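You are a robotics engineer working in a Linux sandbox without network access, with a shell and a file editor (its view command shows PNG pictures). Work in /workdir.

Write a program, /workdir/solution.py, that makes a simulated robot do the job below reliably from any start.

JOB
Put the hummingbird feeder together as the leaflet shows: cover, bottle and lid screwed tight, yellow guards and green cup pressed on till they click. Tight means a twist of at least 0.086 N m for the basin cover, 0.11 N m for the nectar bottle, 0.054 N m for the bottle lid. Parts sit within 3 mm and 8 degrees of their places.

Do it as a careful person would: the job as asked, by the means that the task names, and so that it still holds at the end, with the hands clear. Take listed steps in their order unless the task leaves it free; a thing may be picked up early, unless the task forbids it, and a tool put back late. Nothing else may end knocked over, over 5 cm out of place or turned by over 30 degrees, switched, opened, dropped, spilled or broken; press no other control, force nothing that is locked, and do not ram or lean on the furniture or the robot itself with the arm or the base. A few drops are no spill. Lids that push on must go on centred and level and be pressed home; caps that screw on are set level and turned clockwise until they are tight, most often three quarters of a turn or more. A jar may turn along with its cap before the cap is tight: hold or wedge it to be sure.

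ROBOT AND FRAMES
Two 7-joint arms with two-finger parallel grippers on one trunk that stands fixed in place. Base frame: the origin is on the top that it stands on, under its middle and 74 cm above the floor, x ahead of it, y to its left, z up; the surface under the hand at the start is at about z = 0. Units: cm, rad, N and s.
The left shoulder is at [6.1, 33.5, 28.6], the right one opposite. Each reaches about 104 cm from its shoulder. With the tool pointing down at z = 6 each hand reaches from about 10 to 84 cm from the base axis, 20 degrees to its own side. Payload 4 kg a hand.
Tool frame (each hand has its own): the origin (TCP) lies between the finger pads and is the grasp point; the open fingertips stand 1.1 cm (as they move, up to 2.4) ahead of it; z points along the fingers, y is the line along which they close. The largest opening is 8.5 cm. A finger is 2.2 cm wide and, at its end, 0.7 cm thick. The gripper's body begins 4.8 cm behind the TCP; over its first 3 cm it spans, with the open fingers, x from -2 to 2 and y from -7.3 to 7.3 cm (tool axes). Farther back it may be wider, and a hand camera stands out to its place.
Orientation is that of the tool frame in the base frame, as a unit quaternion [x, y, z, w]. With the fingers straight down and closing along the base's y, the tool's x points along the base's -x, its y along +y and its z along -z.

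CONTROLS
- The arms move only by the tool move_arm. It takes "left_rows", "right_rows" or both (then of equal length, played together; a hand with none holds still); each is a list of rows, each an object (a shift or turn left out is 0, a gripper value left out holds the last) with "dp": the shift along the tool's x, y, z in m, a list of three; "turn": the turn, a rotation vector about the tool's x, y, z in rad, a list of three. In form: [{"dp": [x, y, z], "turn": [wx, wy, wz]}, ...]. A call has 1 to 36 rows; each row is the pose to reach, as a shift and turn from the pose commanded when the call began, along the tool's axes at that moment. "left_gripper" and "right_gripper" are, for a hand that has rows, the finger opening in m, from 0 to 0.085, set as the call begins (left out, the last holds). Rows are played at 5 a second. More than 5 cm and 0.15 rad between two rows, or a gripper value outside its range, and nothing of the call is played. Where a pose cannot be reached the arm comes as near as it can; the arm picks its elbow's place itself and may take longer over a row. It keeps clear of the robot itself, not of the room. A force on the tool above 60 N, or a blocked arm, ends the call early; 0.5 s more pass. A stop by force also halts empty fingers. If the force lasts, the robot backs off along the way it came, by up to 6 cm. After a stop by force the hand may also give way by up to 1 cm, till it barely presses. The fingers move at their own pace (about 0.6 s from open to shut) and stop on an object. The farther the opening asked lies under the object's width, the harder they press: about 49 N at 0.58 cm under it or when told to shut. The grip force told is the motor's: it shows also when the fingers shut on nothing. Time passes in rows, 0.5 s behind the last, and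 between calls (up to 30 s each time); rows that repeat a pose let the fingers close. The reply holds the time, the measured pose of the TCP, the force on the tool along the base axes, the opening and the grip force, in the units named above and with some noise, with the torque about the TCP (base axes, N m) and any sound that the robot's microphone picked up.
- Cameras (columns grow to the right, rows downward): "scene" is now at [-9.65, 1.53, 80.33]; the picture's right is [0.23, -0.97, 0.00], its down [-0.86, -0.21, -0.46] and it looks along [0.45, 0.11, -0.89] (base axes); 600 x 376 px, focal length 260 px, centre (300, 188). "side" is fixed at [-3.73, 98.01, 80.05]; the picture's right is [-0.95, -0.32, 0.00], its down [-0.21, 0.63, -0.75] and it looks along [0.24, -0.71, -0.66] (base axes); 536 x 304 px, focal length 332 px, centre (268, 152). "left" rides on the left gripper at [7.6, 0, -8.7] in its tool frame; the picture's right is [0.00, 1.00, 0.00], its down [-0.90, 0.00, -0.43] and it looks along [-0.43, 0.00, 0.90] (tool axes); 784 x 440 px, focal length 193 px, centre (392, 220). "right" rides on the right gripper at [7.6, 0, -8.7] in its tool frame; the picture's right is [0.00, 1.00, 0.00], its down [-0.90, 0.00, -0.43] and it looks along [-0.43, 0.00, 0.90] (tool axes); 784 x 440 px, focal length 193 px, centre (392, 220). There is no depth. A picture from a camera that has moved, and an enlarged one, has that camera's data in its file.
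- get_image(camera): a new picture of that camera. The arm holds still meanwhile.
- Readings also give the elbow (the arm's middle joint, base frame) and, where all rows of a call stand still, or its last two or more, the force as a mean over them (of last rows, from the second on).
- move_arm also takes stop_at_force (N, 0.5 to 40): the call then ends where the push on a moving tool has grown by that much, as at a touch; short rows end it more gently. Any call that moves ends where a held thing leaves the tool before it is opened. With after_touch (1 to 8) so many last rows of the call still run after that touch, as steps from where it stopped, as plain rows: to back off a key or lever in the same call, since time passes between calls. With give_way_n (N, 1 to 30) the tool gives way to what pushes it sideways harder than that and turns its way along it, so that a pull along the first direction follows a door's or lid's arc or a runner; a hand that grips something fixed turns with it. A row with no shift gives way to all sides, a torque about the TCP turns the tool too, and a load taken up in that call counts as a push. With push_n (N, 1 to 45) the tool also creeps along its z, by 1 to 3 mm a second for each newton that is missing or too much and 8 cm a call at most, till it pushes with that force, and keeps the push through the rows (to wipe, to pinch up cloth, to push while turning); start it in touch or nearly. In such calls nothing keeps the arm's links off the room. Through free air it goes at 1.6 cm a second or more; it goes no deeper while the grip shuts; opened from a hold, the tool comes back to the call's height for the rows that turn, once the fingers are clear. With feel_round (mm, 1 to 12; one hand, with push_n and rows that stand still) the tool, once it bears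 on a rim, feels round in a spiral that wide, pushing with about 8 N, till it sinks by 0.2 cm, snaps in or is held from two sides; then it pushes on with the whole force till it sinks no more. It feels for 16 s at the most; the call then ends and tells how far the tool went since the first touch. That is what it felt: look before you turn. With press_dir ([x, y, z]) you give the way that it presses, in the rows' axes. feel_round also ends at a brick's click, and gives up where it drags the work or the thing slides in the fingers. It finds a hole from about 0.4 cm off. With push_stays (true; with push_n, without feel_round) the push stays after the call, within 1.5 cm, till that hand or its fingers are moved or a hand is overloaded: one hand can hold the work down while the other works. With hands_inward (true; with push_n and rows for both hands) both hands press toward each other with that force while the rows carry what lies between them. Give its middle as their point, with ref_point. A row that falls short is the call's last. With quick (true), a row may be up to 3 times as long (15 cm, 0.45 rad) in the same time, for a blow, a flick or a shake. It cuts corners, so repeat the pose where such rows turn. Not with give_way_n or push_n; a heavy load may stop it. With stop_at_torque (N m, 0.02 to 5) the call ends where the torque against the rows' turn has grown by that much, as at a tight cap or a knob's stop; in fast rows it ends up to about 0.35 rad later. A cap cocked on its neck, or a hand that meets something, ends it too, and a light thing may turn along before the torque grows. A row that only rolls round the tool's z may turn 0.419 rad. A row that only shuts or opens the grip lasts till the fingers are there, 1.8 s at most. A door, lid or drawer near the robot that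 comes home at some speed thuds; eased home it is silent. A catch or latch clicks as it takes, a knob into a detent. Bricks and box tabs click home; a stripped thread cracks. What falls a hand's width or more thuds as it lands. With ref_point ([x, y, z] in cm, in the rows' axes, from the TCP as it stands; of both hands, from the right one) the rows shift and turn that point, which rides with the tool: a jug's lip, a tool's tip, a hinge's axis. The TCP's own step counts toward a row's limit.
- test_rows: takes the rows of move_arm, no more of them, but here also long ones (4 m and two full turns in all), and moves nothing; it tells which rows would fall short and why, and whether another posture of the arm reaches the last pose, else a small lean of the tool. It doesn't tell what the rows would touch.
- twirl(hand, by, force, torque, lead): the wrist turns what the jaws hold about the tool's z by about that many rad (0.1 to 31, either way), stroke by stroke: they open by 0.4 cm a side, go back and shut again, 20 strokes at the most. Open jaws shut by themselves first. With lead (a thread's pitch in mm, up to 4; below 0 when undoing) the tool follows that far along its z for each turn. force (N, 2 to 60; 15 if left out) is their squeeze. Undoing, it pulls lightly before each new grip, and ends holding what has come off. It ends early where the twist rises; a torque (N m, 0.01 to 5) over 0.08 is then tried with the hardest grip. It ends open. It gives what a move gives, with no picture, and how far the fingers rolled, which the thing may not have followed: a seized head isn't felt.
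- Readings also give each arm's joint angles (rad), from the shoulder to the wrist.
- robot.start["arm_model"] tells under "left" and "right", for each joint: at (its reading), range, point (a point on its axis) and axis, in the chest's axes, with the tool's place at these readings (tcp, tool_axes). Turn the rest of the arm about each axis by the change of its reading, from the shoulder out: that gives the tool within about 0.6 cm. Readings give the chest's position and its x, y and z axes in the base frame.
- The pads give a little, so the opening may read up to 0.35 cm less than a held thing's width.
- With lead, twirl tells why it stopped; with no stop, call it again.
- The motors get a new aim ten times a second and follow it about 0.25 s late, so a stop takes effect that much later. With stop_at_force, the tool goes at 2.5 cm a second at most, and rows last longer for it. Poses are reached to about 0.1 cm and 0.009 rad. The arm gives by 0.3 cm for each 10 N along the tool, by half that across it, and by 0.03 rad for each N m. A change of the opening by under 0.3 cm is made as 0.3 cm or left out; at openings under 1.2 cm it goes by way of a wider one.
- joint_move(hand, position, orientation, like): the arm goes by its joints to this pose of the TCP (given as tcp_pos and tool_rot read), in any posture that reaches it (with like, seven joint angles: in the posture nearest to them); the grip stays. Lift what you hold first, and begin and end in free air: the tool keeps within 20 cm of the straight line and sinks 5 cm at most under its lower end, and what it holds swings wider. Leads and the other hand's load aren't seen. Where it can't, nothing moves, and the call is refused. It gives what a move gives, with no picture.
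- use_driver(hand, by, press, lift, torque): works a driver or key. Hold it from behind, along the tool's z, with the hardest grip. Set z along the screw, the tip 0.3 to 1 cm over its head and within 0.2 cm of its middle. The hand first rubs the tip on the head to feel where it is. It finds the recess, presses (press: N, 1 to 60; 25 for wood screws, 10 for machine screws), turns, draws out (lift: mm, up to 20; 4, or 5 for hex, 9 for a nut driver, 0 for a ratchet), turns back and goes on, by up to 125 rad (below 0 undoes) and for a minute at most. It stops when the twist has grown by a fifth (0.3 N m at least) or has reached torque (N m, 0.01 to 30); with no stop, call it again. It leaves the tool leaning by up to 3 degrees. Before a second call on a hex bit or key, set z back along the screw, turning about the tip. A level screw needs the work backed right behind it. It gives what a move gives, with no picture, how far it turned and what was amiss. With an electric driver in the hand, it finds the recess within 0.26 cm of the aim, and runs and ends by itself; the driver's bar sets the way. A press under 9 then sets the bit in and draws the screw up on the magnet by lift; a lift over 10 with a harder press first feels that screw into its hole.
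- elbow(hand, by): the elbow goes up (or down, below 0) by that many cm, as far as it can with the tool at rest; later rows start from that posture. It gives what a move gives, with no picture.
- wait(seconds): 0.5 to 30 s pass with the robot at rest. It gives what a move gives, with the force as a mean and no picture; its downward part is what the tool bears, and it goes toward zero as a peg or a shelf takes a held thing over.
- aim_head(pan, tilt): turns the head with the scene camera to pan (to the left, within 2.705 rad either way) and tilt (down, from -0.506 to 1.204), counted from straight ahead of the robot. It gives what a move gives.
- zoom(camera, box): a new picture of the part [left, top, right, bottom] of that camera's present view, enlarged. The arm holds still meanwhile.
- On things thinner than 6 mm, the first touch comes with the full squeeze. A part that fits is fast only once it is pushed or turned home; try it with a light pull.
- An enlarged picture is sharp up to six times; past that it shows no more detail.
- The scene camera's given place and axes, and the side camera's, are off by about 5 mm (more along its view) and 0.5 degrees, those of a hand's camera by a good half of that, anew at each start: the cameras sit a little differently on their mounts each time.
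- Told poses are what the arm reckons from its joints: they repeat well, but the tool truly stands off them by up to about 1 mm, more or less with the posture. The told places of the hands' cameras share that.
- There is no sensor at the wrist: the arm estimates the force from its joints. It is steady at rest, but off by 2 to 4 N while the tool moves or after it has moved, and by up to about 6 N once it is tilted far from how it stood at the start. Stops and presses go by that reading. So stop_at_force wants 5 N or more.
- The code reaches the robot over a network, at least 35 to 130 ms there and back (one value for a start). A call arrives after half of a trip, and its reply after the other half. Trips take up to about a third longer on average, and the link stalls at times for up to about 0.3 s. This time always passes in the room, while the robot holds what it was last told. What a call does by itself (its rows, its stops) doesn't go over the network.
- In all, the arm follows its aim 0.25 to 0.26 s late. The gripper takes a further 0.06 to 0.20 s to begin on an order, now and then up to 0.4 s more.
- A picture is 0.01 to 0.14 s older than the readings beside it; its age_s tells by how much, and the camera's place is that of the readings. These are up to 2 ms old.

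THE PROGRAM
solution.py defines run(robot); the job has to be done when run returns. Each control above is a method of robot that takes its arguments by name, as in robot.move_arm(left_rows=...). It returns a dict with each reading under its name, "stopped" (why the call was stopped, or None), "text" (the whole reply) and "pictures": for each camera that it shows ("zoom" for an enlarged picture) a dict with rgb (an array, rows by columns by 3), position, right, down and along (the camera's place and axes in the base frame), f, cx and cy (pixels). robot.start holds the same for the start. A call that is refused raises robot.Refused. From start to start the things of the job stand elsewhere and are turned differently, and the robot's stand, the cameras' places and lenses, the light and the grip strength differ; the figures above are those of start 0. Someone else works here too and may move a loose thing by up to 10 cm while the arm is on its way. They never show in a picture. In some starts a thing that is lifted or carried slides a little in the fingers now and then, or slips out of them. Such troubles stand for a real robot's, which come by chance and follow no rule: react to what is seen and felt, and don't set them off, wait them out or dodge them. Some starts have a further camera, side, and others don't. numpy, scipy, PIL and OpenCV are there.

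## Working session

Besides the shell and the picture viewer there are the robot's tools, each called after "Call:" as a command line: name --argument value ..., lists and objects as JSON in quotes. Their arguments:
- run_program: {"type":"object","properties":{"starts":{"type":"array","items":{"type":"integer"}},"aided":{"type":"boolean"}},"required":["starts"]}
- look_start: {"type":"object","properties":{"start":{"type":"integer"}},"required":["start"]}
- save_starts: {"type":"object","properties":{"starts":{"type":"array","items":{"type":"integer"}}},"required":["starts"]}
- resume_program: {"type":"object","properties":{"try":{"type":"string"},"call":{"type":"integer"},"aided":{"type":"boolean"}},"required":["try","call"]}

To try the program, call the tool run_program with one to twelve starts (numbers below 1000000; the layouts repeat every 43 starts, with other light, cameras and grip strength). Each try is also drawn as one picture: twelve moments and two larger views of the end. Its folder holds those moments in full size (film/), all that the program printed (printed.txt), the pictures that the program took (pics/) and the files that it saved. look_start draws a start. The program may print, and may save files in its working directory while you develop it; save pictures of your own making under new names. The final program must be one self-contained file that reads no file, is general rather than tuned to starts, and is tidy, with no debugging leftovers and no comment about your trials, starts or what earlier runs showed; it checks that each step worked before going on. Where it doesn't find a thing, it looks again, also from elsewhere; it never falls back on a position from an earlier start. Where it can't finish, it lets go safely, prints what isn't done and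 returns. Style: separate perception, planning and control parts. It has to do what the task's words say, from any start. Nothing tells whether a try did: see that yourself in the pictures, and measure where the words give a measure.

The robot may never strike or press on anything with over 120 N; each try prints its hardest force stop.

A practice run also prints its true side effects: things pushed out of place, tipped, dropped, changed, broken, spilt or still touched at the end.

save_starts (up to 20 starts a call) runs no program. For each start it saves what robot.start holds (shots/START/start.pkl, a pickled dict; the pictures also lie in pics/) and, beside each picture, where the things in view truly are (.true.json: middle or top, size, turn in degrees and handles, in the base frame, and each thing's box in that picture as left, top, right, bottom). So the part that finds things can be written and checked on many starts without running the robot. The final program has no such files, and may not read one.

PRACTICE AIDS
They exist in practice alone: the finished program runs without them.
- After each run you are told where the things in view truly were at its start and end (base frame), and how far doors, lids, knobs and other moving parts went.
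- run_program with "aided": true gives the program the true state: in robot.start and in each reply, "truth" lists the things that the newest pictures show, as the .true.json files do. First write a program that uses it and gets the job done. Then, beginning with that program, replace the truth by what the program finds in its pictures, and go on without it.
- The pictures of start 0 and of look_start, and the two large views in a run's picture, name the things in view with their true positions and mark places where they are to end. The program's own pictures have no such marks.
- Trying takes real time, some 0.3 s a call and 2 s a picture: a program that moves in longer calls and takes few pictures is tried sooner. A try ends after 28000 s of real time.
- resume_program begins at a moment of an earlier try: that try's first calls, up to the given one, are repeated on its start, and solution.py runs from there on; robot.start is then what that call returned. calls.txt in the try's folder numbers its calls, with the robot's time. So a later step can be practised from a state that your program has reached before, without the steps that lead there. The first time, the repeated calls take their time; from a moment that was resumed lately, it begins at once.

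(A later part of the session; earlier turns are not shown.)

```bash
cd /workdir && cat src/60_job.py; cat dev/log.py dev/replay.py dev/show.sh dev/ed.py dev/build.sh
```

```text
# ======================================================================================
# Control: putting the feeder together
# ======================================================================================

ATTEMPTS = 10
# With this push the basin holds on the table against well over the twist asked for.
SCREW_PUSH = {COVER: 15, BOTTLE: 15, LID: 12}
# The elbow swings out as the tool rolls, so a stroke goes only this far forward and back.
ROLL_SPAN = {1: 3.6, -1: 1.3}
TEST_STROKE = 0.65
PRESS_FORCES = (12, 18, 24, 30, 37, 45)


class Assembler(Handler):
    """Puts the parts onto the feeder and checks each."""

    def __init__(self, link):
        super().__init__(link)
        self.rolled, self.clicks = 0.0, 0

    @property
    def underside(self):
        return (self.arm.pose @ inverse(self.grasp))[2, 3]

    def at_height(self, tool, height):
        return shift(z=height - (tool @ inverse(self.grasp))[2, 3]) @ tool

    def begin(self):
        for hand in HANDS:
            self.eyes.calibrate(hand)
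        if self.overviews:
            self.scene.find_furniture(self.overviews)
        self.search()

    def choose_loose(self, kind):
        """The part of a kind to take next: one that has gone astray, else the nearest."""
        scene = self.scene
        if not scene.loose(kind):
            self.search(kind)
        if not scene.loose(kind) and scene.mounted:
            self.track_down(Thing(kind, standing(scene.site)))
        if not scene.loose(kind):
            raise Trouble(f"the {kind.name} is nowhere to be seen")
        return min(scene.loose(kind), key=lambda thing: (not thing.astray, norm(thing.place - self.arm.pose[:3, 3])))

    def place_basin(self):
        basin = self.choose_loose(BASIN)
        move = self.take(basin, lambda: self.planner.clear_basin(basin))
        if move:
            self.set_down(move.goal)
        else:
            self.visit(basin)
        self.scene.mounted.append(basin)

    def look_at_feeder(self, radius=7.5, things=()):
        """A close view of the feeder's foot and of some things on or beside it."""
        foot = lathe((radius, 1.5), (radius, 2.6), (6, 6.5), at=self.scene.site)
        return self.eyes.frame(self.arm.hand, np.vstack([foot] + [apply(t.pose, t.kind.surface) for t in things]))

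    def line_up(self):
        """Brings the held part beside its seat, measures both in one picture, and returns the
        tool's pose with the part over the seat, at the table's level."""
        arm, scene = self.arm, self.scene
        thing = scene.held
        fitting = FITTINGS[thing.kind]
        for _ in range(4):
            tool = self.planner.delivery(arm.hand, thing, self.grasp, scene.seats(thing.kind), fitting, arm.opening)
            if tool is None:
                raise Trouble(f"the {thing.kind.name} can't be held over the feeder")
            seat = (tool @ inverse(self.grasp))[:3, 3]
            self.travel(fitting.lookout(tool))
            self.sight_feeder()
            now = min(scene.seats(thing.kind), key=lambda place: norm(place - seat))
            if norm(now - seat) < 2:
                return over_seat(now, self.grasp, yaw_of(tool))
        raise Trouble("the feeder doesn't stay in place")

    def sight_feeder(self):
        """Measures the feeder and the held part beside it."""
        scene, thing, tower = self.scene, self.scene.held, self.scene.tower
        view = self.look_at_feeder(9 if tower else 7, tower + [thing])
        if not scene.track_feeder(view.without(tower + [thing], 0.01)):
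            view = self.look_at_feeder(22, tower + [thing])
            if not scene.track_feeder(view.without([thing], 0.01)):
                raise Trouble("the feeder is not where it was")
        if tower and not scene.track_top(view.without([thing], 0.01)):
            raise Trouble(f"the top of the {tower[-1].kind.name} doesn't show")
        red = [t for t in scene.mounted if t.kind.colour == thing.kind.colour == "red"]
        if not self.check_grasp(view.without(red, 0.004)):
            raise Trouble(f"the {thing.kind.name} isn't where it was between the fingers")
        if tilt_of(self.grasp @ turn(x=np.pi)) > 0.06:
            raise Trouble(f"the {thing.kind.name} has tipped in the fingers")

    def insert(self, tool):
        """Lowers the held part until it has found its way onto the feeder, and tells whether it has."""
        arm, kind = self.arm, self.scene.held.kind
        fitting = FITTINGS[kind]
        arm.glide(self.at_height(tool, fitting.rim + LOOK_GAP))
        arm.settle(self.at_height(tool, fitting.rim + 0.35), inverse(self.grasp)[2, 3])
        if kind is SEAL:
            self.slip_seal_on()
            return True
        arm.feel_to(self.at_height(arm.pose, fitting.landing), 0.2, 6)
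        if self.underside > fitting.landing + 0.25:
            arm.stay(4, push_n=9, **({"feel_round": fitting.feel} if fitting.feel else {}))
            arm.ease_off()
        high = self.underside - fitting.landing
        if fitting.thread and 0.25 < high < 1.2:
            # A cap that feels no way down has found it already, and has slid in the fingers.
            self.grasp = shift(z=high) @ self.grasp
        elif high > 0.25 and self.underside > fitting.rim - 0.7 and self.link.clicks == self.clicks:
            arm.glide(self.at_height(tool, fitting.rim + LOOK_GAP), 0.6)
            return False
        return True

    def slip_seal_on(self):
        """Rests the squeezed seal on the neck and lets it spring round as it goes down."""
        arm = self.arm
        arm.glide(self.at_height(arm.pose, FITTINGS[SEAL].rim - 0.15), 0.25)
        arm.carrying = False
        arm.play(np.outer(0.07 * np.arange(1, 5), np.eye(6)[2]), opening=3.45)
        arm.feel_to(self.at_height(arm.pose, SEAL.seat + 0.45), 0.2, 5)
        if self.underside > SEAL.seat + 0.8:
            arm.stay(3, push_n=8, feel_round=2)
            arm.ease_off()

    def level_seal(self, seal):
        """Takes a seal that hangs aslant on the neck by its sides, lays it level and slides it down."""
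        tool, level = self.adopt(self.planner.levelling(seal))
        arm = self.arm
        arm.grip(opening_for(SEAL))
        self.travel(shift(z=4) @ tool)
        self.confirm(seal)
        arm.glide(shift(z=1.5) @ tool)
        arm.feel_to(tool)
        arm.stay(5, opening=3.4)
        self.scene.held, self.grasp = seal, inverse(seal.pose) @ tool
        arm.glide(level, 0.2)
        arm.feel_to(shift(z=-0.7) @ arm.pose, 0.2, 5)

    def press_home(self):
        """Presses the part that was last put on with the fingertips, ever harder until it clicks."""
        arm, thing = self.arm, self.scene.mounted[-1]
        opening, height = FITTINGS[thing.kind].press
        if self.link.clicks > self.clicks:
            return
        touch = pointing_down(thing.place + (height + tip_reach(opening)) * UP, yaw_of(arm.pose))
        self.travel(shift(z=3.5) @ touch)
        arm.grip(opening)
        arm.glide(shift(z=0.8) @ touch)
        if arm.feel_to(touch, 0.2, 6) < 0.5:
            for force in PRESS_FORCES:
                if self.link.clicks == self.clicks:
                    arm.stay(5, push_n=force)
            arm.ease_off()
        arm.feel_to(shift(z=3.5) @ touch, 0.5, 15)
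        arm.grip(opening_for(thing.kind))
        self.scene.track_feeder(self.look_at_feeder().without(self.scene.tower))
        if self.link.clicks == self.clicks:
            raise Trouble(f"the {thing.kind.name} doesn't click")

    def roll_room(self, way):
        return min(self.arm.kinematics.roll_room(self.arm.joints, way), ROLL_SPAN[way] - way * self.rolled)

    def stroke(self, angle):
        """Screws the held part on by an angle, with a push that keeps the feeder on the table.
        Tells whether the twist stopped it."""
        arm, thing = self.arm, self.scene.held
        stopped = arm.roll(angle, 0.2, pause=2, push_n=SCREW_PUSH[thing.kind], stop_at_torque=0.8)
        arm.ease_off()
        self.rolled += angle
        thing.pose = arm.pose @ inverse(self.grasp)
        return stopped

    def reach_back(self, angle):
        """Takes the part anew, turned back far enough for a stroke of up to that angle."""
        arm, thing = self.arm, self.scene.held
        arm.grip(opening_for(thing.kind))
        arm.glide(over_seat(thing.place, self.grasp @ shift(*inverse(self.grasp)[:2, 3]), yaw_of(arm.pose)))
        back = min(self.roll_room(-1), angle + 0.3 - self.roll_room(1))
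        arm.roll(-back, 0.35)
        self.rolled -= back
        self.squeeze(thing.kind)
        self.grasp = inverse(thing.pose) @ arm.pose

    def ring_turn(self):
        return self.scene.track_ring(self.look_at_feeder(9.5).without([self.scene.held], 0.004))

    def screw_home(self):
        """Turns the held part until the whole feeder turns along against the table's friction."""
        kind = self.scene.held.kind
        left, self.rolled, self.arm.carrying = FITTINGS[kind].thread, 0.0, False
        home = self.underside - FITTINGS[kind].landing + kind.seat
        for _ in range(20):
            if self.roll_room(1) < np.clip(left, TEST_STROKE, 2):
                self.reach_back(max(left, 0) + 3 * TEST_STROKE)
            if left > 0.1:
                angle = min(left, self.roll_room(1))
                left = 0.0 if self.stroke(angle) else left - angle
                continue
            before, stopped, after = self.ring_turn(), self.stroke(TEST_STROKE), self.ring_turn()
            if stopped or None not in (before, after) and after < -TEST_STROKE / 2:
                if self.underside > max(home, kind.seat) + 0.25:
                    raise Trouble(f"the {kind.name} has jammed in its thread")
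                return
        raise Trouble(f"the {kind.name} doesn't get tight")

    def make_room(self, thing):
        """Pushes the feeder aside with the fingertips if a thing lies too close to it to be taken."""
        scene = self.scene
        beside = thing.middle[2] < RING.seat + 0.5 and thing.floor_distance(scene.site) < RING.radius + 4
        if not (beside and scene.fitted(COVER)) or self.planner.next_move(thing):
            return
        start, = self.adopt(self.planner.feeder_push(thing))
        self.arm.grip(PUSH_OPENING)
        self.travel(shift(z=5) @ start)
        if self.arm.feel_to(start) < 0.4:
            pushed = PUSH_LENGTH - self.arm.feel_to(start @ shift(x=PUSH_LENGTH + 0.9))
            scene.carry_feeder(shift(*max(pushed, 0) * start[:3, 0]))
        self.arm.glide(self.arm.pose @ shift(x=-1))
        self.arm.glide(shift(z=8) @ self.arm.pose)
        scene.track_feeder(self.look_at_feeder(12).without(scene.tower))

    def mount(self, kind):
        scene, fitting = self.scene, FITTINGS[kind]
        thing = self.choose_loose(kind)
        if kind is SEAL and norm((thing.middle - scene.site)[:2]) < 1.3:
            self.level_seal(thing)
        else:
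            self.make_room(thing)
            self.fetch(thing)
            self.clicks = self.link.clicks
            if not (self.insert(self.line_up()) or self.insert(self.line_up())):
                raise Trouble(f"the {kind.name} doesn't find its way onto the feeder")
        if fitting.thread:
            try:
                self.screw_home()
            except Trouble as trouble:
                raise Impasse(trouble) from trouble
        self.let_go(4.5)
        thing.pose = standing(thing.place, yaw_of(thing.pose), kind.seat)
        self.inspect(thing)

    def inspect(self, thing):
        """Checks that a part sits in its place on the feeder, and takes it in."""
        scene, kind = self.scene, thing.kind
        view = self.look_at_feeder(9.5 if kind is RING else 7.5, [thing] * (kind is MOAT))
        if kind in (COVER, BOTTLE, LID):
            scene.add_to_feeder(thing)
            scene.track_feeder(view.without(scene.tower, 0.01), turned=True)
            return
        scene.track_feeder(view.without([thing] * (kind is not RING) + scene.tower))
        found = scene.fit_seated(view, thing)
        thing.pose = found.pose
        if found.score < GOOD_SCORE or not scene.seated(thing):
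            self.track_down(thing)
        if not scene.seated(thing):
            raise Trouble(f"the {kind.name} doesn't sit in its place")
        scene.add_to_feeder(thing)

    def persist(self, step, *arguments):
        """Tries a step again, with the hand emptied first, until it works."""
        for _ in range(ATTEMPTS):
            try:
                self.empty_hand()
                return step(*arguments)
            except Impasse:
                raise
            except Trouble as trouble:
                last = trouble
        raise last

    def withdraw(self):
        """Parks both arms with empty hands."""
        try:
            self.persist(self.park, *HANDS)
        except Trouble:
            if self.scene.held:
                self.lower_load()
            self.park(*HANDS)


def run(robot):
    assembler = Assembler(Link(robot))
    try:
        assembler.persist(assembler.begin)
        assembler.persist(assembler.place_basin)
        for kind in FITTINGS:
            while len(assembler.scene.fitted(kind)) < kind.count:
                assembler.persist(assembler.mount, kind)
                if FITTINGS[kind].press:
                    assembler.persist(assembler.press_home)
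    except Trouble as trouble:
        undone = [kind.name for kind in FITTINGS if len(assembler.scene.fitted(kind)) < kind.count]
        print(f"Not done: {', '.join(undone)}; {trouble}.")
    try:
        assembler.withdraw()
    except Trouble as trouble:
        print(f"The hands are not clear: {trouble}.")
# ---- dev logging (not part of the final program) ----
import time as _time, functools as _ft, traceback as _tb
np.set_printoptions(precision=2, suppress=True, linewidth=200)
_L = {'link': None, 'n': 0, 'depth': 0, 'inupd': 0}
def _say(*a):
    l = _L['link']
    print('%4d %6.1f' % (_L['n'], l.readings['t'] if l else 0), ' ' * _L['depth'], *a, flush=True)
def _truth(name, near):
    c = [t for t in _L['link'].readings.get('truth', []) if t['name'] == name]
    if not c: return ''
    t = min(c, key=lambda t: norm(np.array(t['centre'][:2]) - near[:2]))
    return 'TRUE %s y%s t%s z%s' % (t['centre'][:2], t['yaw'], t['tilt'], t['foot_top_z'])
def _th(t): return '%s %s z%.2f y%.0f t%.1f s%.2f %s' % (t.kind.name.split()[-1], t.middle[:2], t.place[2], np.degrees(yaw_of(t.pose)), np.degrees(tilt_of(t.pose)), t.score, _truth(t.kind.name, t.middle))
def _fmt(v):
    if isinstance(v, Thing): return _th(v)
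    if isinstance(v, Kind): return v.name
    if isinstance(v, Move): return 'Move(%s c%.1f lean%.0f goal %s)' % (v.hand, v.cost, np.degrees(lean_of(v.grasp)), None if v.goal is None else v.goal[:3, 3])
    if isinstance(v, np.ndarray) and v.shape == (4, 4): return 'P(%s y%.0f)' % (v[:3, 3], np.degrees(yaw_of(v)))
    if isinstance(v, (list, tuple)) and v and isinstance(v[0], Thing): return '\n        '.join([''] + [_th(t) for t in v])
    if isinstance(v, (View, Arm)) or callable(v): return ''
    if isinstance(v, np.ndarray) and v.ndim == 2: return str(v[:4].round(1).tolist())
    if isinstance(v, float): return '%.2f' % v
    return str(v)
def _wrap(owner, name, pre=True, post=True, extra=None):
    f = getattr(owner, name) if owner else globals()[name]
    @_ft.wraps(f)
    def g(*a, **k):
        args = a[1:] if owner else a
        if pre: _say('>', name, *[_fmt(v) for v in args]); _L['depth'] += 1
        t0 = _time.process_time()
        if name == 'update': _L['inupd'] = 1
        if name.startswith('track'): _L['best'] = 0
        try: r = f(*a, **k)
        except Trouble as e:
            if not getattr(e, 'said', 0): _say('!! TROUBLE', name, e); e.said = 1; _L.setdefault('troubles', []).append('%d %s' % (_L['n'], e))
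            raise
        finally:
            if pre: _L['depth'] -= 1
            if name == 'update': _L['inupd'] = 0
        if name == 'fit_resting': _L['best'] = max(_L.get('best', 0), r.score)
        if post and not (name == 'seek' and (not r or _L['inupd'])): _say('<', name, _fmt(r), extra(a, r) if extra else '', '(%.1fs cpu)' % (_time.process_time() - t0) if _time.process_time() - t0 > 1 else '')
        return r
    setattr(owner, name, g) if owner else globals().__setitem__(name, g)
_call = Link.call
def _lcall(self, control, **k):
    _L['link'] = self; _L['n'] += 1
    try: r = _call(self, control, **k)
    except Trouble as e: _say('REFUSED', e); raise
    for h in HANDS:
        if h + '_rows' in k or (control == 'joint_move' and k['hand'] == h):
            o = {a.replace(h + '_', ''): round(b, 4) for a, b in k.items() if a not in (h + '_rows', 'position', 'orientation', 'like', 'hand')}
            skip = ('t:', 'left_', 'right_', 'chest', 'head', 'left joints allow', 'right joints allow')
            s = ' | '.join(l for l in r['text'].split('\n') if l and not l.startswith(skip))
            _say('  .', h[0], 'J' if control == 'joint_move' else '%dr' % len(k[h + '_rows']), o or '', r[h + '_tcp_pos'], 'F', r[h + '_ft_force'], 'Tz', r[h + '_torque'][2], 'w', r[h + '_grip_width'], 'g', r[h + '_grasp_force'], 'q3,7', r[h + '_joint angles'][2], r[h + '_joint angles'][6], s[:170])
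    return r
Link.call = _lcall
for _n in ('mount', 'fetch', 'set_down', 'empty_hand', 'search', 'visit', 'close_on', 'insert', 'press_home', 'screw_home', 'sight_feeder', 'confirm'): _wrap(Assembler, _n, post=False)
_wrap(Assembler, 'track_down', extra=lambda a, r: _th(a[1])); _wrap(Scene, 'likely_spots', pre=False, extra=lambda a, r: ''); _wrap(Scene, 'examine', pre=False); _wrap(Scene, 'fit_seated', pre=False); _wrap(None, 'lies_as_thought', pre=False)
_wrap(Assembler, 'inspect', extra=lambda a, r: _th(a[1]))
_wrap(Assembler, 'line_up')
_wrap(Scene, 'seek', pre=False)
_wrap(Scene, 'update', pre=False, extra=lambda a, r: 'missing %s' % [k.name for k in a[0].missing()])
_wrap(Scene, 'track_feeder', pre=False, extra=lambda a, r: _th((a[0].fitted(COVER) or a[0].mounted)[0]) + ' best %.2f' % _L['best'])
_wrap(Scene, 'track_top', pre=False, extra=lambda a, r: _th(a[0].mounted[-1]) + ' best %.2f' % _L['best'])
_wrap(None, 'fit_resting', pre=False, post=False)
_wrap(Scene, 'track_ring', pre=False, extra=lambda a, r: _th(a[0].fitted(RING)[0]) + ' best %.2f' % _L['best'])
_wrap(Planner, 'next_move', pre=False); _wrap(Planner, 'clear_basin', pre=False)
_wrap(None, 'fit_held', pre=False, extra=lambda a, r: 'in tool %s was %s rot %s' % ((inverse(a[2]) @ r.pose)[:3, 3], inverse(a[3])[:3, 3], np.degrees(rotation_vector(inverse(a[2]) @ r.pose @ a[3]))))
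_wrap(None, 'fit_pads', pre=False); _wrap(None, 'find_leaflet', pre=False); _wrap(None, 'find_table', pre=False); _wrap(Scene, 'survey', pre=False, extra=lambda a, r: ' '.join('%s%s%.1f' % (t.kind.name.split()[-1][:4], t.middle[:2].round(), t.score) for t in a[0].things if t not in a[0].mounted) + ' missing %s' % [k.name for k in a[0].missing()])
import pickle as _pk
_L['zooms'] = 0; _L['views'] = 0
_zoom = Eyes.zoom
def _lzoom(self, *a): _L['zooms'] += 1; return _zoom(self, *a)
Eyes.zoom = _lzoom
_view_of = Eyes.view_of
def _lview(self, camera, picture):
    v = _view_of(self, camera, picture); sc = self.scene; A = _L['asm']
    if not _L['link']: return v
    d = dict(n=_L['n'], camera=camera, last_zoom=_L['zooms'], shape=v.clear.shape, place=v.place, axes=v.axes, focal=v.focal, centre=v.centre,
             clear=cv2.imencode('.png', v.clear)[1], rgb=cv2.imencode('.png', np.uint8(np.clip(picture['rgb'], 0, 255)))[1], things=[(t.kind.name, t.pose.copy(), t.score) for t in sc.things], mounted=[sc.things.index(t) for t in sc.mounted if t in sc.things],
             held=sc.things.index(sc.held) if sc.held else None, leaflet=sc.leaflet, table=sc.table, shoulders=sc.shoulders, grasp=A.grasp, mounts=self.mounts, hand=A.arm.hand,
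             arms={h: (a.pose, a.joints, a.opening) for h, a in self.arms.items()}, truth=_L['link'].readings.get('truth'))
    with open('views.pkl', 'ab') as f: _pk.dump(d, f)
    return v
Eyes.view_of = _lview
_init = Assembler.__init__
def _linit(self, link):
    _L['asm'] = self; _init(self, link)
    s = dict(link.readings); s['pictures'] = {c: {**p, 'rgb': p['rgb'].shape} for c, p in s['pictures'].items()}
    _pk.dump(s, open('start_small.pkl', 'wb'))
Assembler.__init__ = _linit
_run = run
def run(robot):
    try: _run(robot)
    except Exception: print(_tb.format_exc()[-1500:])
    print(' ' * 2200); print('TROUBLES', [t[:46] for t in _L.get('troubles', [])[:8]]); print('END calls', _L['n'], 't', _L['link'].readings['t'], 'mounted', len(_L['asm'].scene.mounted))
import sys; sys.path.insert(0,'dev')
from off import *
NAMES={k.name:k for k in KINDS}
def rundir(r):
    r,_,s=str(r).partition("_"); return glob.glob("runs/%03d_start%s"%(int(r),s or "*"))[0]
@__import__('functools').lru_cache(None)
def records(r):
    out=[]
    with open(glob.glob(rundir(r)+'/**/views.pkl',recursive=True)[0],'rb') as f:
        while True:
            try: out.append(pickle.load(f))
            except EOFError: return out
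def restore(r,d):
    """view, scene of a record"""
    if 'rgb' in d: return restore2(d)
    Z=sorted(glob.glob(rundir(r)+'/pics/*_zoom.png'),key=lambda f:int(f.split('/')[-1].split('_')[0])); k=d['last_zoom']+len(Z)-records(r)[-1]['last_zoom']
    p=load(Z[k-1])
    if p['rgb'].shape[:2]!=d['shape']:
        t=[load(f)['rgb'] for f in Z[k-4:k]]; p['rgb']=np.vstack([np.hstack(t[:2]),np.hstack(t[2:])])
    v=View(p); v.place,v.axes,v.focal,v.centre=d['place'],d['axes'],d['focal'],d['centre']; v.clear=cv2.imdecode(d['clear'],0)
    sc=Scene(d['shoulders']); sc.things=[Thing(NAMES[n],P,s) for n,P,s in d['things']]; sc.mounted=[sc.things[i] for i in d['mounted']]
    sc.held=None if d['held'] is None else sc.things[d['held']]; sc.leaflet,sc.table=d['leaflet'],np.load('shots/%d/table.npy'%(int(rundir(r).split('start')[1])%43))
    return v,sc
def restore2(d):
    v=View(dict(rgb=cv2.imdecode(d['rgb'],1),position=d['place'],right=d['axes'][:,0],down=d['axes'][:,1],along=d['axes'][:,2],f=d['focal'],cx=d['centre'][0]+.5,cy=d['centre'][1]+.5)); v.clear=cv2.imdecode(d['clear'],0)
    sc=Scene(d['shoulders']); sc.things=[Thing(NAMES[n],P,s) for n,P,s in d['things']]; sc.mounted=[sc.things[i] for i in d['mounted']]
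    sc.held=None if d['held'] is None else sc.things[d['held']]; sc.leaflet,sc.table=d['leaflet'],d['table']
    return v,sc
def at(r,n):
    d=[d for d in records(r) if d['n']<=n][-1]; return (*restore(r,d),d)
def draw(v,things,scale=1):
    im=overlay(v,[(t.kind.layers,t.pose) for t in things],scale)
    m=cv2.resize(v.clear,None,fx=scale,fy=scale,interpolation=cv2.INTER_NEAREST)==0
    im[m]=(im[m]*0.75+np.array([0,50,0])*0.8).astype(np.uint8); return im
if __name__=='__main__':
    r=sys.argv[1]; ims=[]; ns=[int(a) for a in sys.argv[4:]]
    for n in ns:
        v,sc,d=at(r,n); im=draw(v,sc.things); ims.append(cv2.resize(im,(784,int(784*im.shape[0]/im.shape[1])),interpolation=cv2.INTER_AREA))
    montage(ims,int(sys.argv[2]),'view/m.png',float(sys.argv[3]),labels=ns)
def planner_at(r,n):
    from types import SimpleNamespace as NS
    v,sc,d=at(r,n); st=pickle.load(open(glob.glob(rundir(r)+'/**/start_small.pkl',recursive=True)[0],'rb'))
    arms={h:NS(kinematics=Kinematics(st['arm_model'][h],shift(*st['chest position'])),joints=d['arms'][h][1],bumps=[]) for h in HANDS}
    return Planner(sc,arms),sc,d
#!/bin/bash
# show.sh run[_start] from to [width] : log lines of calls from..to
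r=${1%_*}; s='*'; [[ $1 == *_* ]] && s=${1#*_}
f=$(ls -d /workdir/runs/$(printf %03d $r)_start$s | head -1)/printed.txt
awk -v a=$2 -v b=$3 '{ if ($1 ~ /^[0-9]+$/) n=$1; if (n>=a && n<=b && NF) print }' $f | sed -E 's/  +/ /g; s/stopped in row/stop r/; s/the commanded pose is now the measured one//; s/\(left hand\)|\(right hand\)//; s/^ ?([0-9]+) [0-9.]+ /\1 /; s/'"'"'//g; s/stop_at_force/saf/; s/stop_at_torque/sat/; s/, /,/g; s/ q3,7 [-0-9.]+ [-0-9.]+//' | cut -c1-${4:-200}
def sub(f,a,b,n=1):
    f=f if '/' in f else [g for g in __import__('glob').glob('/workdir/src/%s*.py'%f)][0]
    s=open(f).read(); assert s.count(a)>=1,(f,a); assert n==0 or s.count(a)==1,('many',f,a); open(f,'w').write(s.replace(a,b))
#!/bin/bash
cd /workdir; cat src/*.py > solution.py; cp solution.py dev/sol.py
if [ -n "$1" ]; then printf '\n\n' >> solution.py; cat "$@" >> solution.py; fi
python3 -m py_compile solution.py
```

```bash
cd /workdir && dev/show.sh 62_12 425 456 190; cat /tmp/c.py; cat dev/off.py
```

```text
425 . r J [17.9,0.95,14.87] F [1.3,1.0,-2.6] Tz 0.04 w 5.17 g 46.9 stops so far: 1
426 < fit_held bottle [18.04 0.89] z4.76 y149 t0.8 s0.74 TRUE [18.0,0.9] y-34.0 t1 z[5.0,17.6] in tool [-7.24 0.04 7.05] was [-6.93 -0.05 7.06] rot [-0.93 0.34 -0. ] 
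426 < fit_held bottle [18.06 0.91] z5.00 y150 t0.6 s0.70 TRUE [18.0,0.9] y-34.0 t1 z[5.0,17.6] in tool [-7.08 0.03 6.88] was [-6.93 -0.05 7.06] rot [-0.52 0.3 -0. ] 
426 < update [] missing [] 
427 . r 2r [15.82,2.08,13.87] F [1.5,2.0,-2.7] Tz 0.13 w 5.17 g 46.5 stops so far: 1
428 . r 10r {saf: 8.0} [15.94,2.11,9.94] F [1.7,1.2,-2.9] Tz 0.14 w 5.17 g 46.8 stops so far: 1
429 . r 2r {gripper: 0.0652} [15.94,2.1,9.94] F [1.7,1.2,-2.3] Tz 0.15 w 6.52 g 0.1 stops so far: 1
430 . r 7r [18.49,0.74,16.93] F [0.0,-0.3,-2.1] Tz -0.16 w 6.52 g 0.0 stops so far: 1
430 > confirm bottle [16. 2.] z0.00 y150 t0.0 s1.27 TRUE [16.1,2.0] y-33.0 t0 z[0.0,12.5]
431 < update 
 bottle [16.09 1.98] z0.00 y150 t0.0 s1.27 TRUE [16.1,2.0] y-33.0 t0 z[0.0,12.5] missing [] 
431 < next_move Move(left c0.6 lean0 goal None) 
432 . r J [32.74,-7.92,76.14] F [-0.9,2.5,-1.2] Tz -0.21 w 6.52 g 0.1 stops so far: 1
433 . l 3r {gripper: 0.0652} [42.69,32.86,76.05] F [0.7,-1.4,-0.3] Tz 0.3 w 6.57 g 0.1 stops so far: 1
434 . l J [16.07,1.98,18.29] F [-0.6,-0.3,-0.5] Tz 0.1 w 6.57 g 0.0 stops so far: 1
434 > confirm bottle [16.09 1.98] z0.00 y150 t0.0 s1.27 TRUE [16.1,2.0] y-33.0 t0 z[0.0,12.5]
435 < update 
 bottle [15.99 1.98] z0.00 y150 t0.0 s1.27 TRUE [16.1,2.0] y-33.0 t0 z[0.0,12.5]
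 block [24.92 12.14] z0.00 y73 t0.0 s1.70 TRUE [24.9,12.2] y-107.0 t0 z[0.0,1.3] missing [] 
435 < next_move Move(left c0.0 lean0 goal None) 
435 > close_on bottle [15.99 1.98] z0.00 y150 t0.0 s1.27 TRUE [16.1,2.0] y-33.0 t0 z[0.0,12.5] P([-0. 0. 12.27] y165)
436 . l 1r [15.98,1.96,18.27] F [-0.3,-0.8,-1.1] Tz 0.09 w 6.57 g 0.1 stops so far: 1
437 . l 9r {saf: 12} [16.02,2.0,13.84] F [0.4,0.2,1.1] Tz 0.04 w 6.57 g 0.0 stops so far: 1
438 . l 4r {saf: 10} [15.95,2.04,12.25] F [-1.8,-0.1,0.2] Tz 0.01 w 6.57 g 0.1 stops so far: 1
439 . l 6r {gripper: 0.0422} [15.98,2.01,12.27] F [-1.5,0.2,0.7] Tz 0.03 w 5.08 g 47.3 stops so far: 1
440 . l 6r [16.0,1.98,18.32] F [-0.9,-1.2,-0.4] Tz 0.0 w 5.04 g 45.2 stops so far: 1
440 > line_up
441 . l J [17.24,-7.61,19.48] F [-0.7,-1.6,-0.8] Tz 0.15 w 4.0 g 0.1 stops so far: 1 | stopped : the held thing left the tool; 
441 !! TROUBLE line_up what the left hand held slipped out of it
441 > empty_hand
442 . l 3r {gripper: 0.0652} [17.24,-7.56,19.44] F [-1.0,-0.5,-0.8] Tz 0.12 w 6.52 g 0.1 stops so far: 1
443 . l 3r [17.23,-7.52,22.45] F [0.7,0.3,-1.3] Tz 0.05 w 6.52 g 0.2 stops so far: 1
443 > track_down bottle [17.28 -7.58] z7.21 y161 t0.5 s1.27 TRUE [10.4,3.4] y38.0 t90 z[-0.9,6.2]
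444 . l J [19.17,5.74,21.99] F [-0.5,-0.9,-0.8] Tz -0.05 w 6.52 g 0.1 stops so far: 1
446 . l J [6.71,-15.81,21.96] F [-0.9,-1.4,0.3] Tz 0.06 w 6.52 g 0.1 stops so far: 1
447 < likely_spots [[13.1,-1.3,2.7],[24.2,-18.4,1.9],[21.8,-21.4,0.3],[21.5,-28.9,3.1]] 
448 . l J [14.49,11.23,22.41] F [-2.0,-2.1,0.8] Tz 0.09 w 6.52 g 0.1 stops so far: 1
450 . l J [2.94,-8.72,22.36] F [-0.6,0.0,-1.3] Tz 0.05 w 6.52 g 0.2 stops so far: 1
451 < examine bottle [10.41 3.26] z2.60 y38 t90.0 s0.55 TRUE [10.4,3.4] y38.0 t90 z[-0.9,6.2] (1.2s cpu)
451 < track_down None bottle [10.41 3.26] z2.60 y38 t90.0 s1.27 TRUE [10.4,3.4] y38.0 t90 z[-0.9,6.2] (1.9s cpu)
451 > mount nectar bottle
451 > fetch bottle [10.41 3.26] z2.60 y38 t90.0 s1.27 TRUE [10.4,3.4] y38.0 t90 z[-0.9,6.2]
451 < next_move None 
451 !! TROUBLE fetch the nectar bottle cant be brought to the feeder
451 > empty_hand
451 > mount nectar bottle
451 > search nectar bottle
452 . l J [3.69,1.31,37.48] F [-0.6,-0.7,-0.6] Tz 0.04 w 6.52 g 0.1 stops so far: 1
453 . l J [42.62,32.9,76.05] F [-1.4,-0.5,-0.7] Tz 0.23 w 6.52 g 0.0 stops so far: 1
import sys; sys.path.insert(0,'/workdir/dev')
from replay import *
P,sc,d=planner_at('62_12',451)
b=Thing(BOTTLE,shift(10.41,3.26,2.6)@turn(z=np.radians(38))@turn(y=np.pi/2)@shift(z=-6.25)); sc.things.append(b)
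print([(t.kind.name,t.middle.round()) for t in sc.things if t not in sc.mounted],sc.site)
for sgn in (38,218):
    b.pose=shift(10.41,3.26,2.6)@turn(z=np.radians(sgn))@turn(y=np.pi/2)@shift(z=-6.25)
    M=P.takes(b,HANDS); print(sgn,len(M),[(m.hand[0],round(m.cost,1),int(np.degrees(lean_of(m.grasp))),round(m.grasp[2,3],1)) for m in M[:12]])
    print(len(P.shifts(b,True)),len(P.shifts(b,False)), P.next_move(b))
print([t for t in d['truth'] if 'bottle' in t['name']])
import sys,time,json,glob,pickle; sys.path.insert(0,'dev')
from sol import *; from pic import load; from layouts import truth; from montage import montage
def pose_of(r,h):
    T=shift(*r[h+'_tcp_pos']); T[:3,:3]=Rotation.from_quat(r[h+'_tool_rot']).as_matrix(); return T
def campose(p):
    T=shift(*p['position']); T[:3,:3]=Rotation.from_matrix(np.column_stack([p['right'],p['down'],p['along']])).as_matrix(); return T
def start(s): return pickle.load(open(f'shots/{s}/start.pkl','rb'))
MOUNT=np.mean([inverse(pose_of(start(s),h))@campose(start(s)['pictures'][h]) for s in range(10) for h in HANDS],0)
def tool_of(p): return campose(p)@inverse(MOUNT)
def overlay(view,items,scale=1,gamma=0.7):
    im=np.uint8(255*(view.rgb[:,:,::-1]/255)**gamma).copy()
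    im=cv2.resize(im,None,fx=scale,fy=scale,interpolation=cv2.INTER_CUBIC)
    for layers,pose in items:
        for tone,pieces in layers:
            P,N,s=view.outline(pieces,pose)
            for p in view.project(P): cv2.circle(im,tuple(np.int32(((p+.5)*scale-.5)*8)),6,(255,255,0),-1,shift=3)
    return im
Kind.__repr__=lambda k:k.name
```

```bash
cd /workdir && dev/show.sh 62_14 108 145 190
```

```text
108 . l 5r [43.34,-5.19,8.26] F [0.3,0.0,0.7] Tz -0.1 w 2.71 g 24.0 
109 . l 10r {saf: 6} [43.36,-5.17,6.25] F [0.7,-1.0,0.1] Tz -0.24 w 2.71 g 24.0 
110 . l 2r {gripper: 0.0357} [43.35,-5.17,6.24] F [0.8,-1.2,0.1] Tz -0.25 w 3.63 g 0.0 
111 . l 4r [43.35,-5.16,10.8] F [0.4,0.4,1.3] Tz -0.23 w 3.63 g 0.1 
111 > inspect flower [43.26 -5.05] z3.80 y-2 t0.0 s1.33 TRUE [43.3,-5.1] y119.0 t0 z[3.8,4.6]
112 < track_feeder True cover [46.42 -8.16] z2.58 y-45 t0.0 s1.79 TRUE [46.4,-8.1] y136.0 t0 z[2.6,5.5] best 0.82 
112 < fit_seated flower [43.31 -5.15] z3.80 y-2 t0.0 s1.00 TRUE [43.3,-5.1] y119.0 t0 z[3.8,4.6] 
112 < inspect None flower [43.29 -5.07] z3.80 y-2 t0.0 s1.33 TRUE [43.3,-5.1] y119.0 t0 z[3.8,4.6] 
112 > empty_hand
112 > mount port flower
112 < next_move Move(left c0.4 lean0 goal None) 
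112 > fetch flower [33.34 -4.7 ] z0.00 y-8 t0.0 s1.32 TRUE [34.1,-5.2] y-7.0 t0 z[0.0,0.8]
112 < next_move Move(left c0.4 lean0 goal None) 
113 . l J [33.34,-4.76,8.51] F [0.6,0.7,-0.2] Tz -0.21 w 3.63 g 0.0 
113 > confirm flower [33.34 -4.7 ] z0.00 y-8 t0.0 s1.32 TRUE [34.1,-5.2] y-7.0 t0 z[0.0,0.8]
114 < update 
 flower [34.07 -5.26] z0.00 y-7 t0.0 s1.32 TRUE [34.1,-5.2] y-7.0 t0 z[0.0,0.8]
 guard [29.39 -9.46] z0.00 y0 t0.0 s1.35 TRUE [29.4,-9.4] y61.0 t0 z[0.0,1.4] missing [] 
114 < next_move Move(left c0.0 lean0 goal None) 
114 > close_on flower [34.07 -5.26] z0.00 y-7 t0.0 s1.32 TRUE [34.1,-5.2] y-7.0 t0 z[0.0,0.8] P([ 0. -0. 2.48] y0)
115 . l 1r [34.05,-5.15,8.43] F [-0.6,0.0,0.5] Tz -0.19 w 3.63 g 0.1 
116 . l 9r {saf: 12} [34.09,-5.25,4.07] F [1.1,-0.1,1.4] Tz 0.0 w 3.63 g 0.1 
117 . l 4r {saf: 10} [34.06,-5.32,2.51] F [0.3,-0.3,1.2] Tz 0.04 w 3.63 g 0.1 
118 . l 6r {gripper: 0.0232} [34.01,-5.34,2.54] F [0.5,0.0,1.0] Tz -0.11 w 2.71 g 23.4 
119 . l 5r [34.04,-5.25,8.49] F [-0.5,0.3,-0.2] Tz -0.06 w 2.71 g 23.4 
119 > line_up
120 . l J [39.54,-10.81,9.26] F [1.5,0.5,-0.2] Tz -0.23 w 2.16 g 0.0 stopped : the held thing left the tool; 
120 !! TROUBLE line_up what the left hand held slipped out of it
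120 > empty_hand
121 . l 2r {gripper: 0.0357} [39.54,-10.82,9.26] F [1.5,0.2,-0.3] Tz -0.24 w 3.56 g 0.0 
122 . l 3r [39.51,-10.81,12.26] F [1.9,0.4,0.6] Tz -0.02 w 3.56 g 0.0 
122 > track_down flower [ 39.6 -10.79] z6.72 y19 t0.5 s1.32 TRUE [39.3,-10.3] y5.0 t90 z[1.5,5.5]
123 . l J [34.59,1.66,22.09] F [-0.7,-1.6,1.7] Tz -0.09 w 3.56 g 0.0 
125 . l J [34.6,-23.22,21.99] F [0.3,-0.5,1.9] Tz -0.11 w 3.56 g 0.0 
126 < likely_spots [[55.3,-3.5,2.7],[39.7,-10.3,3.5],[27.3,7.3,5.9],[52.7,-18.7,6.3]] 
127 . l J [50.32,3.99,12.2] F [0.2,0.4,1.7] Tz -0.02 w 3.56 g 0.1 
129 . l J [50.33,3.95,19.28] F [1.2,0.0,-0.5] Tz -0.2 w 3.56 g 0.0 
130 . l J [50.29,-10.88,19.16] F [0.3,1.4,0.1] Tz -0.12 w 3.56 g 0.0 
131 . l J [50.31,-10.84,12.13] F [0.9,1.1,2.6] Tz -0.06 w 3.56 g 0.0 
132 < examine flower [55. -4.17] z2.73 y-87 t70.8 s0.15 TRUE [43.3,-5.1] y119.0 t0 z[3.8,4.6] 
133 . l J [39.07,-1.35,13.04] F [-0.4,-1.6,0.8] Tz -0.07 w 3.56 g 0.1 
135 . l J [31.64,-14.24,12.99] F [1.6,-1.7,-0.4] Tz 0.12 w 3.56 g 0.1 
136 < examine flower [39.85 -9.92] z3.70 y-15 t90.0 s0.27 TRUE [39.3,-10.3] y5.0 t90 z[1.5,5.5] 
137 . l J [42.65,32.95,76.12] F [-0.1,-1.1,0.7] Tz -0.04 w 3.56 g 0.0 
138 . r J [22.31,14.75,15.34] F [0.8,-1.1,-1.1] Tz -0.06 w 1.2 g 0.2 
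140 . r J [22.29,-0.17,15.43] F [-2.0,-0.2,-1.5] Tz -0.03 w 1.2 g 0.1 
141 < examine flower [27.1 7.3] z4.68 y93 t56.2 s0.15 TRUE [39.2,18.7] y-75.0 t0 z[0.0,0.8] 
141 !! TROUBLE track_down the port flower is not where it was
141 > empty_hand
141 > mount port flower
141 > fetch flower [12.91 -9.48] z0.00 y-5 t0.0 s1.27 TRUE [13.4,-9.9] y114.0 t0 z[0.0,0.8]
141 < next_move Move(left c0.5 lean0 goal None) 
142 . r J [32.78,-7.9,76.1] F [0.2,-1.8,-1.3] Tz 0.36 w 1.2 g 0.1 
143 . l J [12.9,-9.46,8.51] F [0.8,-0.3,1.8] Tz 0.03 w 3.56 g 0.1 
143 > confirm flower [12.91 -9.48] z0.00 y-5 t0.0 s1.27 TRUE [13.4,-9.9] y114.0 t0 z[0.0,0.8]
144 < update 
 flower [13.44 -9.87] z0.00 y-7 t0.0 s1.27 TRUE [13.4,-9.9] y114.0 t0 z[0.0,0.8] missing [port flower] 
144 < next_move Move(left c0.0 lean0 goal None) 
144 > close_on flower [13.44 -9.87] z0.00 y-7 t0.0 s1.27 TRUE [13.4,-9.9] y114.0 t0 z[0.0,0.8] P([0. 0. 2.48] y0)
145 . l 1r [13.41,-9.86,8.41] F [-0.4,0.3,-0.8] Tz -0.16 w 3.56 g 0.0 
```

```bash
cd /workdir && dev/build.sh dev/log.py && python3 dev/replay.py 62_14 2 1 124 126 134 136
```

```text
(no output)
```

View /workdir/view/m.png

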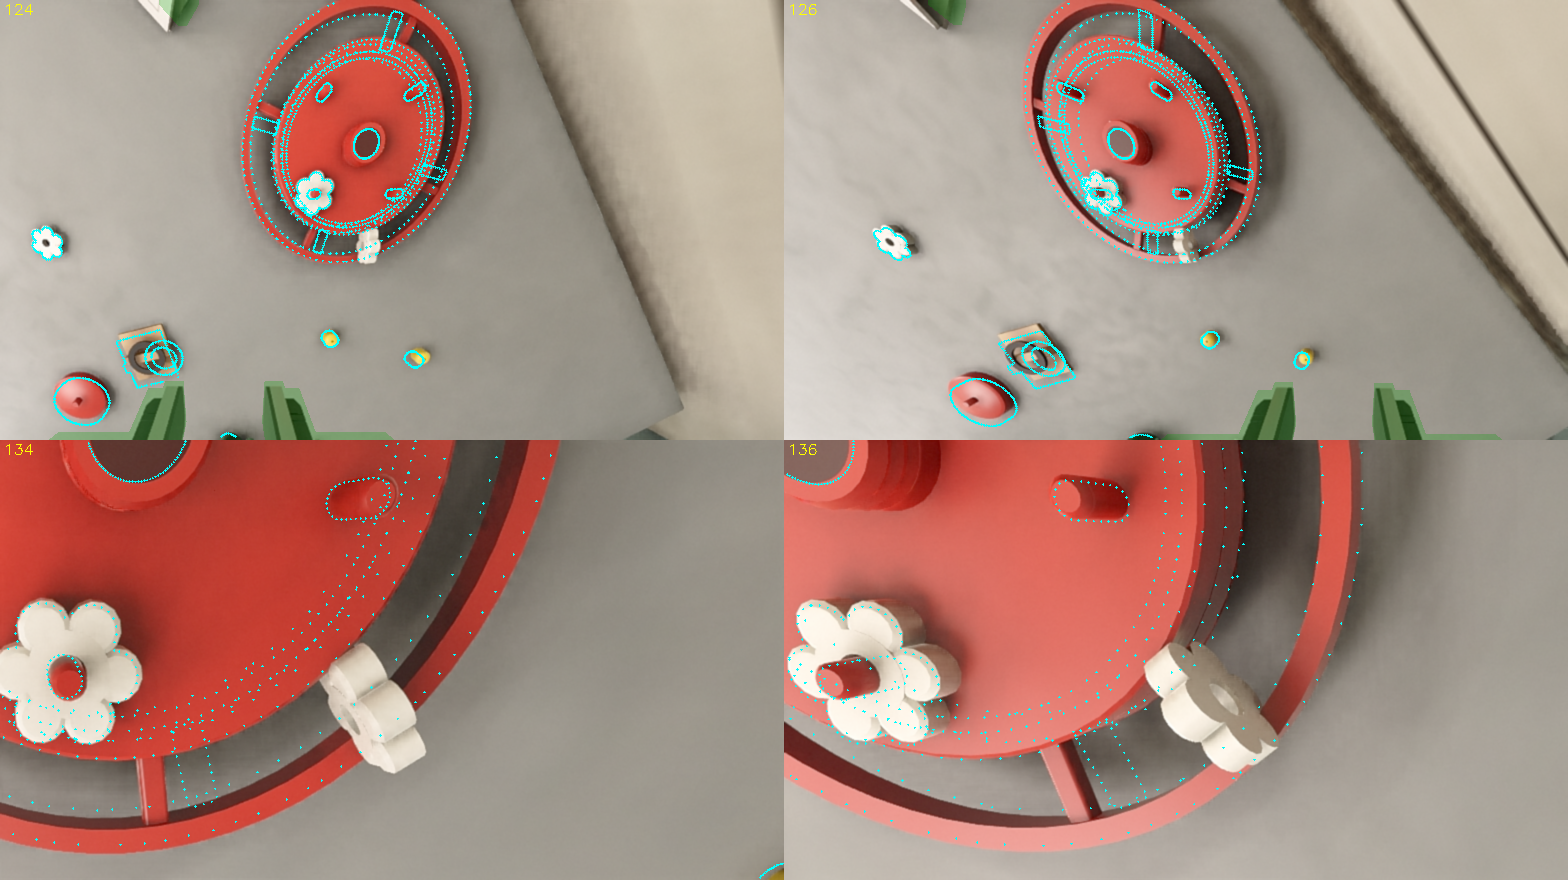

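```bash
cd /workdir && dev/show.sh 62_2 368 396 170 | grep -v "^ *[a-z]" | cut -c1-170; echo; dev/show.sh 62_10 478 516 170 | grep -v "^ *[a-z]"
```

```text
368 . l 5r {saf: 10} [39.16,5.76,3.21] F [0.1,0.8,0.4] Tz -0.19 w 4.88 g 0.0 
369 . l 6r {gripper: 0.03} [39.16,5.78,3.28] F [0.6,0.1,0.4] Tz -0.09 w 3.04 g 1.2 
370 . l 5r [39.16,5.72,9.28] F [0.7,0.9,-2.0] Tz -0.17 w 3.04 g 1.2 
370 > line_up
371 . l J [37.37,-21.01,8.94] F [1.0,2.1,0.0] Tz -0.21 w 3.04 g 1.0 
371 > sight_feeder
372 < track_feeder True cover [ 33.64 -22.41] z2.58 y-114 t0.0 s1.35 TRUE [33.7,-22.4] y67.0 t0 z[2.6,5.5] best 0.86 
372 < fit_held ring [ 37.41 -21.01] z6.97 y35 t0.5 s1.00 TRUE [37.4,-21.0] y-69.0 t0 z[7.0,7.4] in tool [-0.03 -0.01 1.97] was [-0.03 0. 1.98] rot [ 0. -0.17 0. ] 
372 < fit_held ring [ 37.35 -21.03] z7.08 y35 t0.5 s1.00 TRUE [37.4,-21.0] y-69.0 t0 z[7.0,7.4] in tool [ 0.03 -0.01 1.86] was [-0.03 0. 1.98] rot [-0. -0.13 -0. ] 
372 < line_up P([ 33.61 -22.41 1.97] y-159) 
372 > insert P([ 33.61 -22.41 1.97] y-159)
373 . l 2r [33.56,-22.36,9.05] F [-0.5,0.5,-1.5] Tz -0.02 w 3.04 g 2.0 
374 . l 2r [33.67,-22.41,7.85] F [-0.1,0.4,-0.1] Tz -0.14 w 3.04 g 1.6 
375 . l 5r [33.58,-22.42,7.84] F [-0.9,0.4,-0.4] Tz -0.07 w 3.04 g 1.5 
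376 . l 3r [33.58,-22.47,7.4] F [-0.9,0.1,2.2] Tz -0.08 w 3.04 g 1.8 
377 . l 4r {gripper: 0.0345} [33.58,-22.37,6.98] F [-0.3,-0.7,-0.8] Tz -0.31 w 3.44 g 0.6 
378 . l 4r {saf: 5} [33.57,-22.36,6.15] F [0.2,0.5,-0.5] Tz -0.18 w 3.44 g 0.1 
379 . l 2r {gripper: 0.045} [33.58,-22.37,6.15] F [0.0,0.4,-0.1] Tz -0.19 w 4.52 g 0.2 
380 . l 4r [33.53,-22.33,10.65] F [-0.7,0.6,-2.0] Tz -0.27 w 4.52 g 0.1 
380 > inspect ring [ 33.6 -22.37] z3.80 y35 t0.0 s1.37 TRUE [34.6,-23.6] y-159.0 t90 z[3.5,8.1]
381 < track_feeder True cover [ 33.6 -22.2] z2.58 y-113 t0.0 s1.35 TRUE [33.7,-22.2] y67.0 t0 z[2.6,5.5] best 0.85 
381 < fit_seated ring [ 33.43 -22.43] z3.80 y35 t0.0 s0.19 TRUE [34.6,-23.6] y-159.0 t90 z[3.5,8.1] 
381 > track_down ring [ 33.43 -22.43] z3.80 y35 t0.0 s1.37 TRUE [34.6,-23.6] y-159.0 t90 z[3.5,8.1]
382 . l J [45.85,-17.41,21.98] F [0.6,0.7,-0.5] Tz -0.05 w 4.52 g 0.1 
384 . l J [20.98,-17.36,22.03] F [0.1,-0.7,-0.7] Tz -0.22 w 4.52 g 0.1 
385 < likely_spots [[34.5,-23.2,5.9],[36.8,-29.7,2.7],[38.9,-24.1,0.3],[26.2,-20.7,0.7]] 
386 . l J [38.49,-15.07,15.92] F [1.2,0.3,0.2] Tz -0.07 w 4.52 g 0.1 
388 . l J [25.43,-22.67,15.87] F [0.1,1.1,0.2] Tz -0.13 w 4.52 g 0.0 
389 < examine ring [ 34.56 -23.6 ] z5.87 y-159 t90.0 s0.76 TRUE [34.6,-23.6] y-159.0 t90 z[3.5,8.1] 
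389 < track_down None ring [ 34.56 -23.6 ] z5.87 y-159 t90.0 s1.37 TRUE [34.6,-23.6] y-159.0 t90 z[3.5,8.1] (1.1s cpu)
389 !! TROUBLE inspect the seal ring doesnt sit in its place
389 > empty_hand
389 > mount seal ring
389 > fetch ring [ 34.56 -23.6 ] z5.87 y-159 t90.0 s1.37 TRUE [34.6,-23.6] y-159.0 t90 z[3.5,8.1]
389 < next_move None 
389 !! TROUBLE fetch the seal ring cant be brought to the feeder
389 > empty_hand
389 > mount seal ring
389 > search seal ring
390 . l J [42.69,32.93,76.11] F [-0.1,-1.6,-2.1] Tz -0.05 w 4.52 g 0.0 

478 . l 12r {saf: 12} [20.91,-30.3,4.14] F [0.1,-1.1,1.5] Tz 0.11 w 6.43 g 0.0 
479 . l 5r {saf: 10} [20.47,-30.28,2.65] F [0.4,-1.4,0.5] Tz 0.08 w 6.43 g 0.0 
480 . l 6r {gripper: 0.0407} [20.49,-30.3,2.7] F [0.9,-1.2,1.3] Tz 0.14 w 4.96 g 38.3 
481 . l 6r [22.25,-30.43,9.4] F [0.3,-1.0,1.1] Tz -0.18 w 4.96 g 38.0 
481 > set_down P([ 22. -28. 0.] y-120)
482 REFUSED joint_move was refused: it found no way there; nothing moved
483 . l J [19.31,-32.21,10.44] F [2.3,-1.0,2.5] Tz -0.07 w 4.11 g 0.0 stopped : the held thing left the tool; 
483 !! TROUBLE set_down what the left hand held slipped out of it
483 > empty_hand
484 . l 3r {gripper: 0.0637} [19.3,-32.23,10.45] F [2.1,-0.9,2.4] Tz -0.08 w 6.39 g 0.0 
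485 . l 3r [20.03,-31.94,13.44] F [0.5,-0.7,1.2] Tz -0.13 w 6.39 g 0.1 
485 > track_down moat [ 19.17 -32.28] z8.91 y-86 t68.1 s1.00 TRUE [18.3,-34.9] y-174.0 t0 z[0.0,6.6]
485 !! TROUBLE track_down neither arm has room
485 > empty_hand
485 > mount ant moat
485 > search ant moat
486 . l J [42.61,32.81,76.08] F [-2.0,-2.4,0.2] Tz 0.15 w 6.39 g 0.1 
507 < survey None moat[ 18. -35.]0.8 bloc[41. 0.]1.6 missing [] (1.3s cpu)
507 > fetch moat [ 18.01 -34.95] z0.00 y0 t0.0 s0.83 TRUE [18.3,-34.9] y-174.0 t0 z[0.0,6.6]
507 < next_move Move(left c2.2 lean0 goal None) 
508 . l J [52.46,2.77,24.31] F [-0.4,-3.3,-0.1] Tz 0.09 w 6.39 g 0.1 
509 REFUSED joint_move was refused: it found no way there; nothing moved
510 . l J [40.78,-18.54,15.86] F [-2.1,-1.8,-1.1] Tz 0.06 w 6.39 g 0.0 
511 REFUSED joint_move was refused: it found no way there; nothing moved
512 . l J [30.62,-27.77,12.62] F [-0.8,-1.5,0.6] Tz -0.05 w 6.39 g 0.1 
513 REFUSED joint_move was refused: it found no way there; nothing moved
513 !! TROUBLE fetch joint_move was refused: it found no way there; nothing moved
513 > empty_hand
513 > mount ant moat
513 > fetch moat [ 18.01 -34.95] z0.00 y0 t0.0 s0.83 TRUE [18.3,-34.9] y-174.0 t0 z[0.0,6.6]
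513 < next_move Move(left c1.9 lean0 goal None) 
514 REFUSED joint_move was refused: it found no way there; nothing moved
514 !! TROUBLE fetch joint_move was refused: it found no way there; nothing moved
514 > empty_hand
514 > mount ant moat
514 > fetch moat [ 18.01 -34.95] z0.00 y0 t0.0 s0.83 TRUE [18.3,-34.9] y-174.0 t0 z[0.0,6.6]
514 < next_move Move(left c1.9 lean0 goal None) 
515 REFUSED joint_move was refused: it found no way there; nothing moved
515 !! TROUBLE fetch joint_move was refused: it found no way there; nothing moved
515 > empty_hand
515 > mount ant moat
515 > fetch moat [ 18.01 -34.95] z0.00 y0 t0.0 s0.83 TRUE [18.3,-34.9] y-174.0 t0 z[0.0,6.6]
515 < next_move Move(left c1.9 lean0 goal None) 
516 REFUSED joint_move was refused: it found no way there; nothing moved
516 !! TROUBLE fetch joint_move was refused: it found no way there; nothing moved
516 > empty_hand
516 > mount ant moat
516 > fetch moat [ 18.01 -34.95] z0.00 y0 t0.0 s0.83 TRUE [18.3,-34.9] y-174.0 t0 z[0.0,6.6]
516 < next_move Move(left c1.9 lean0 goal None) 
```

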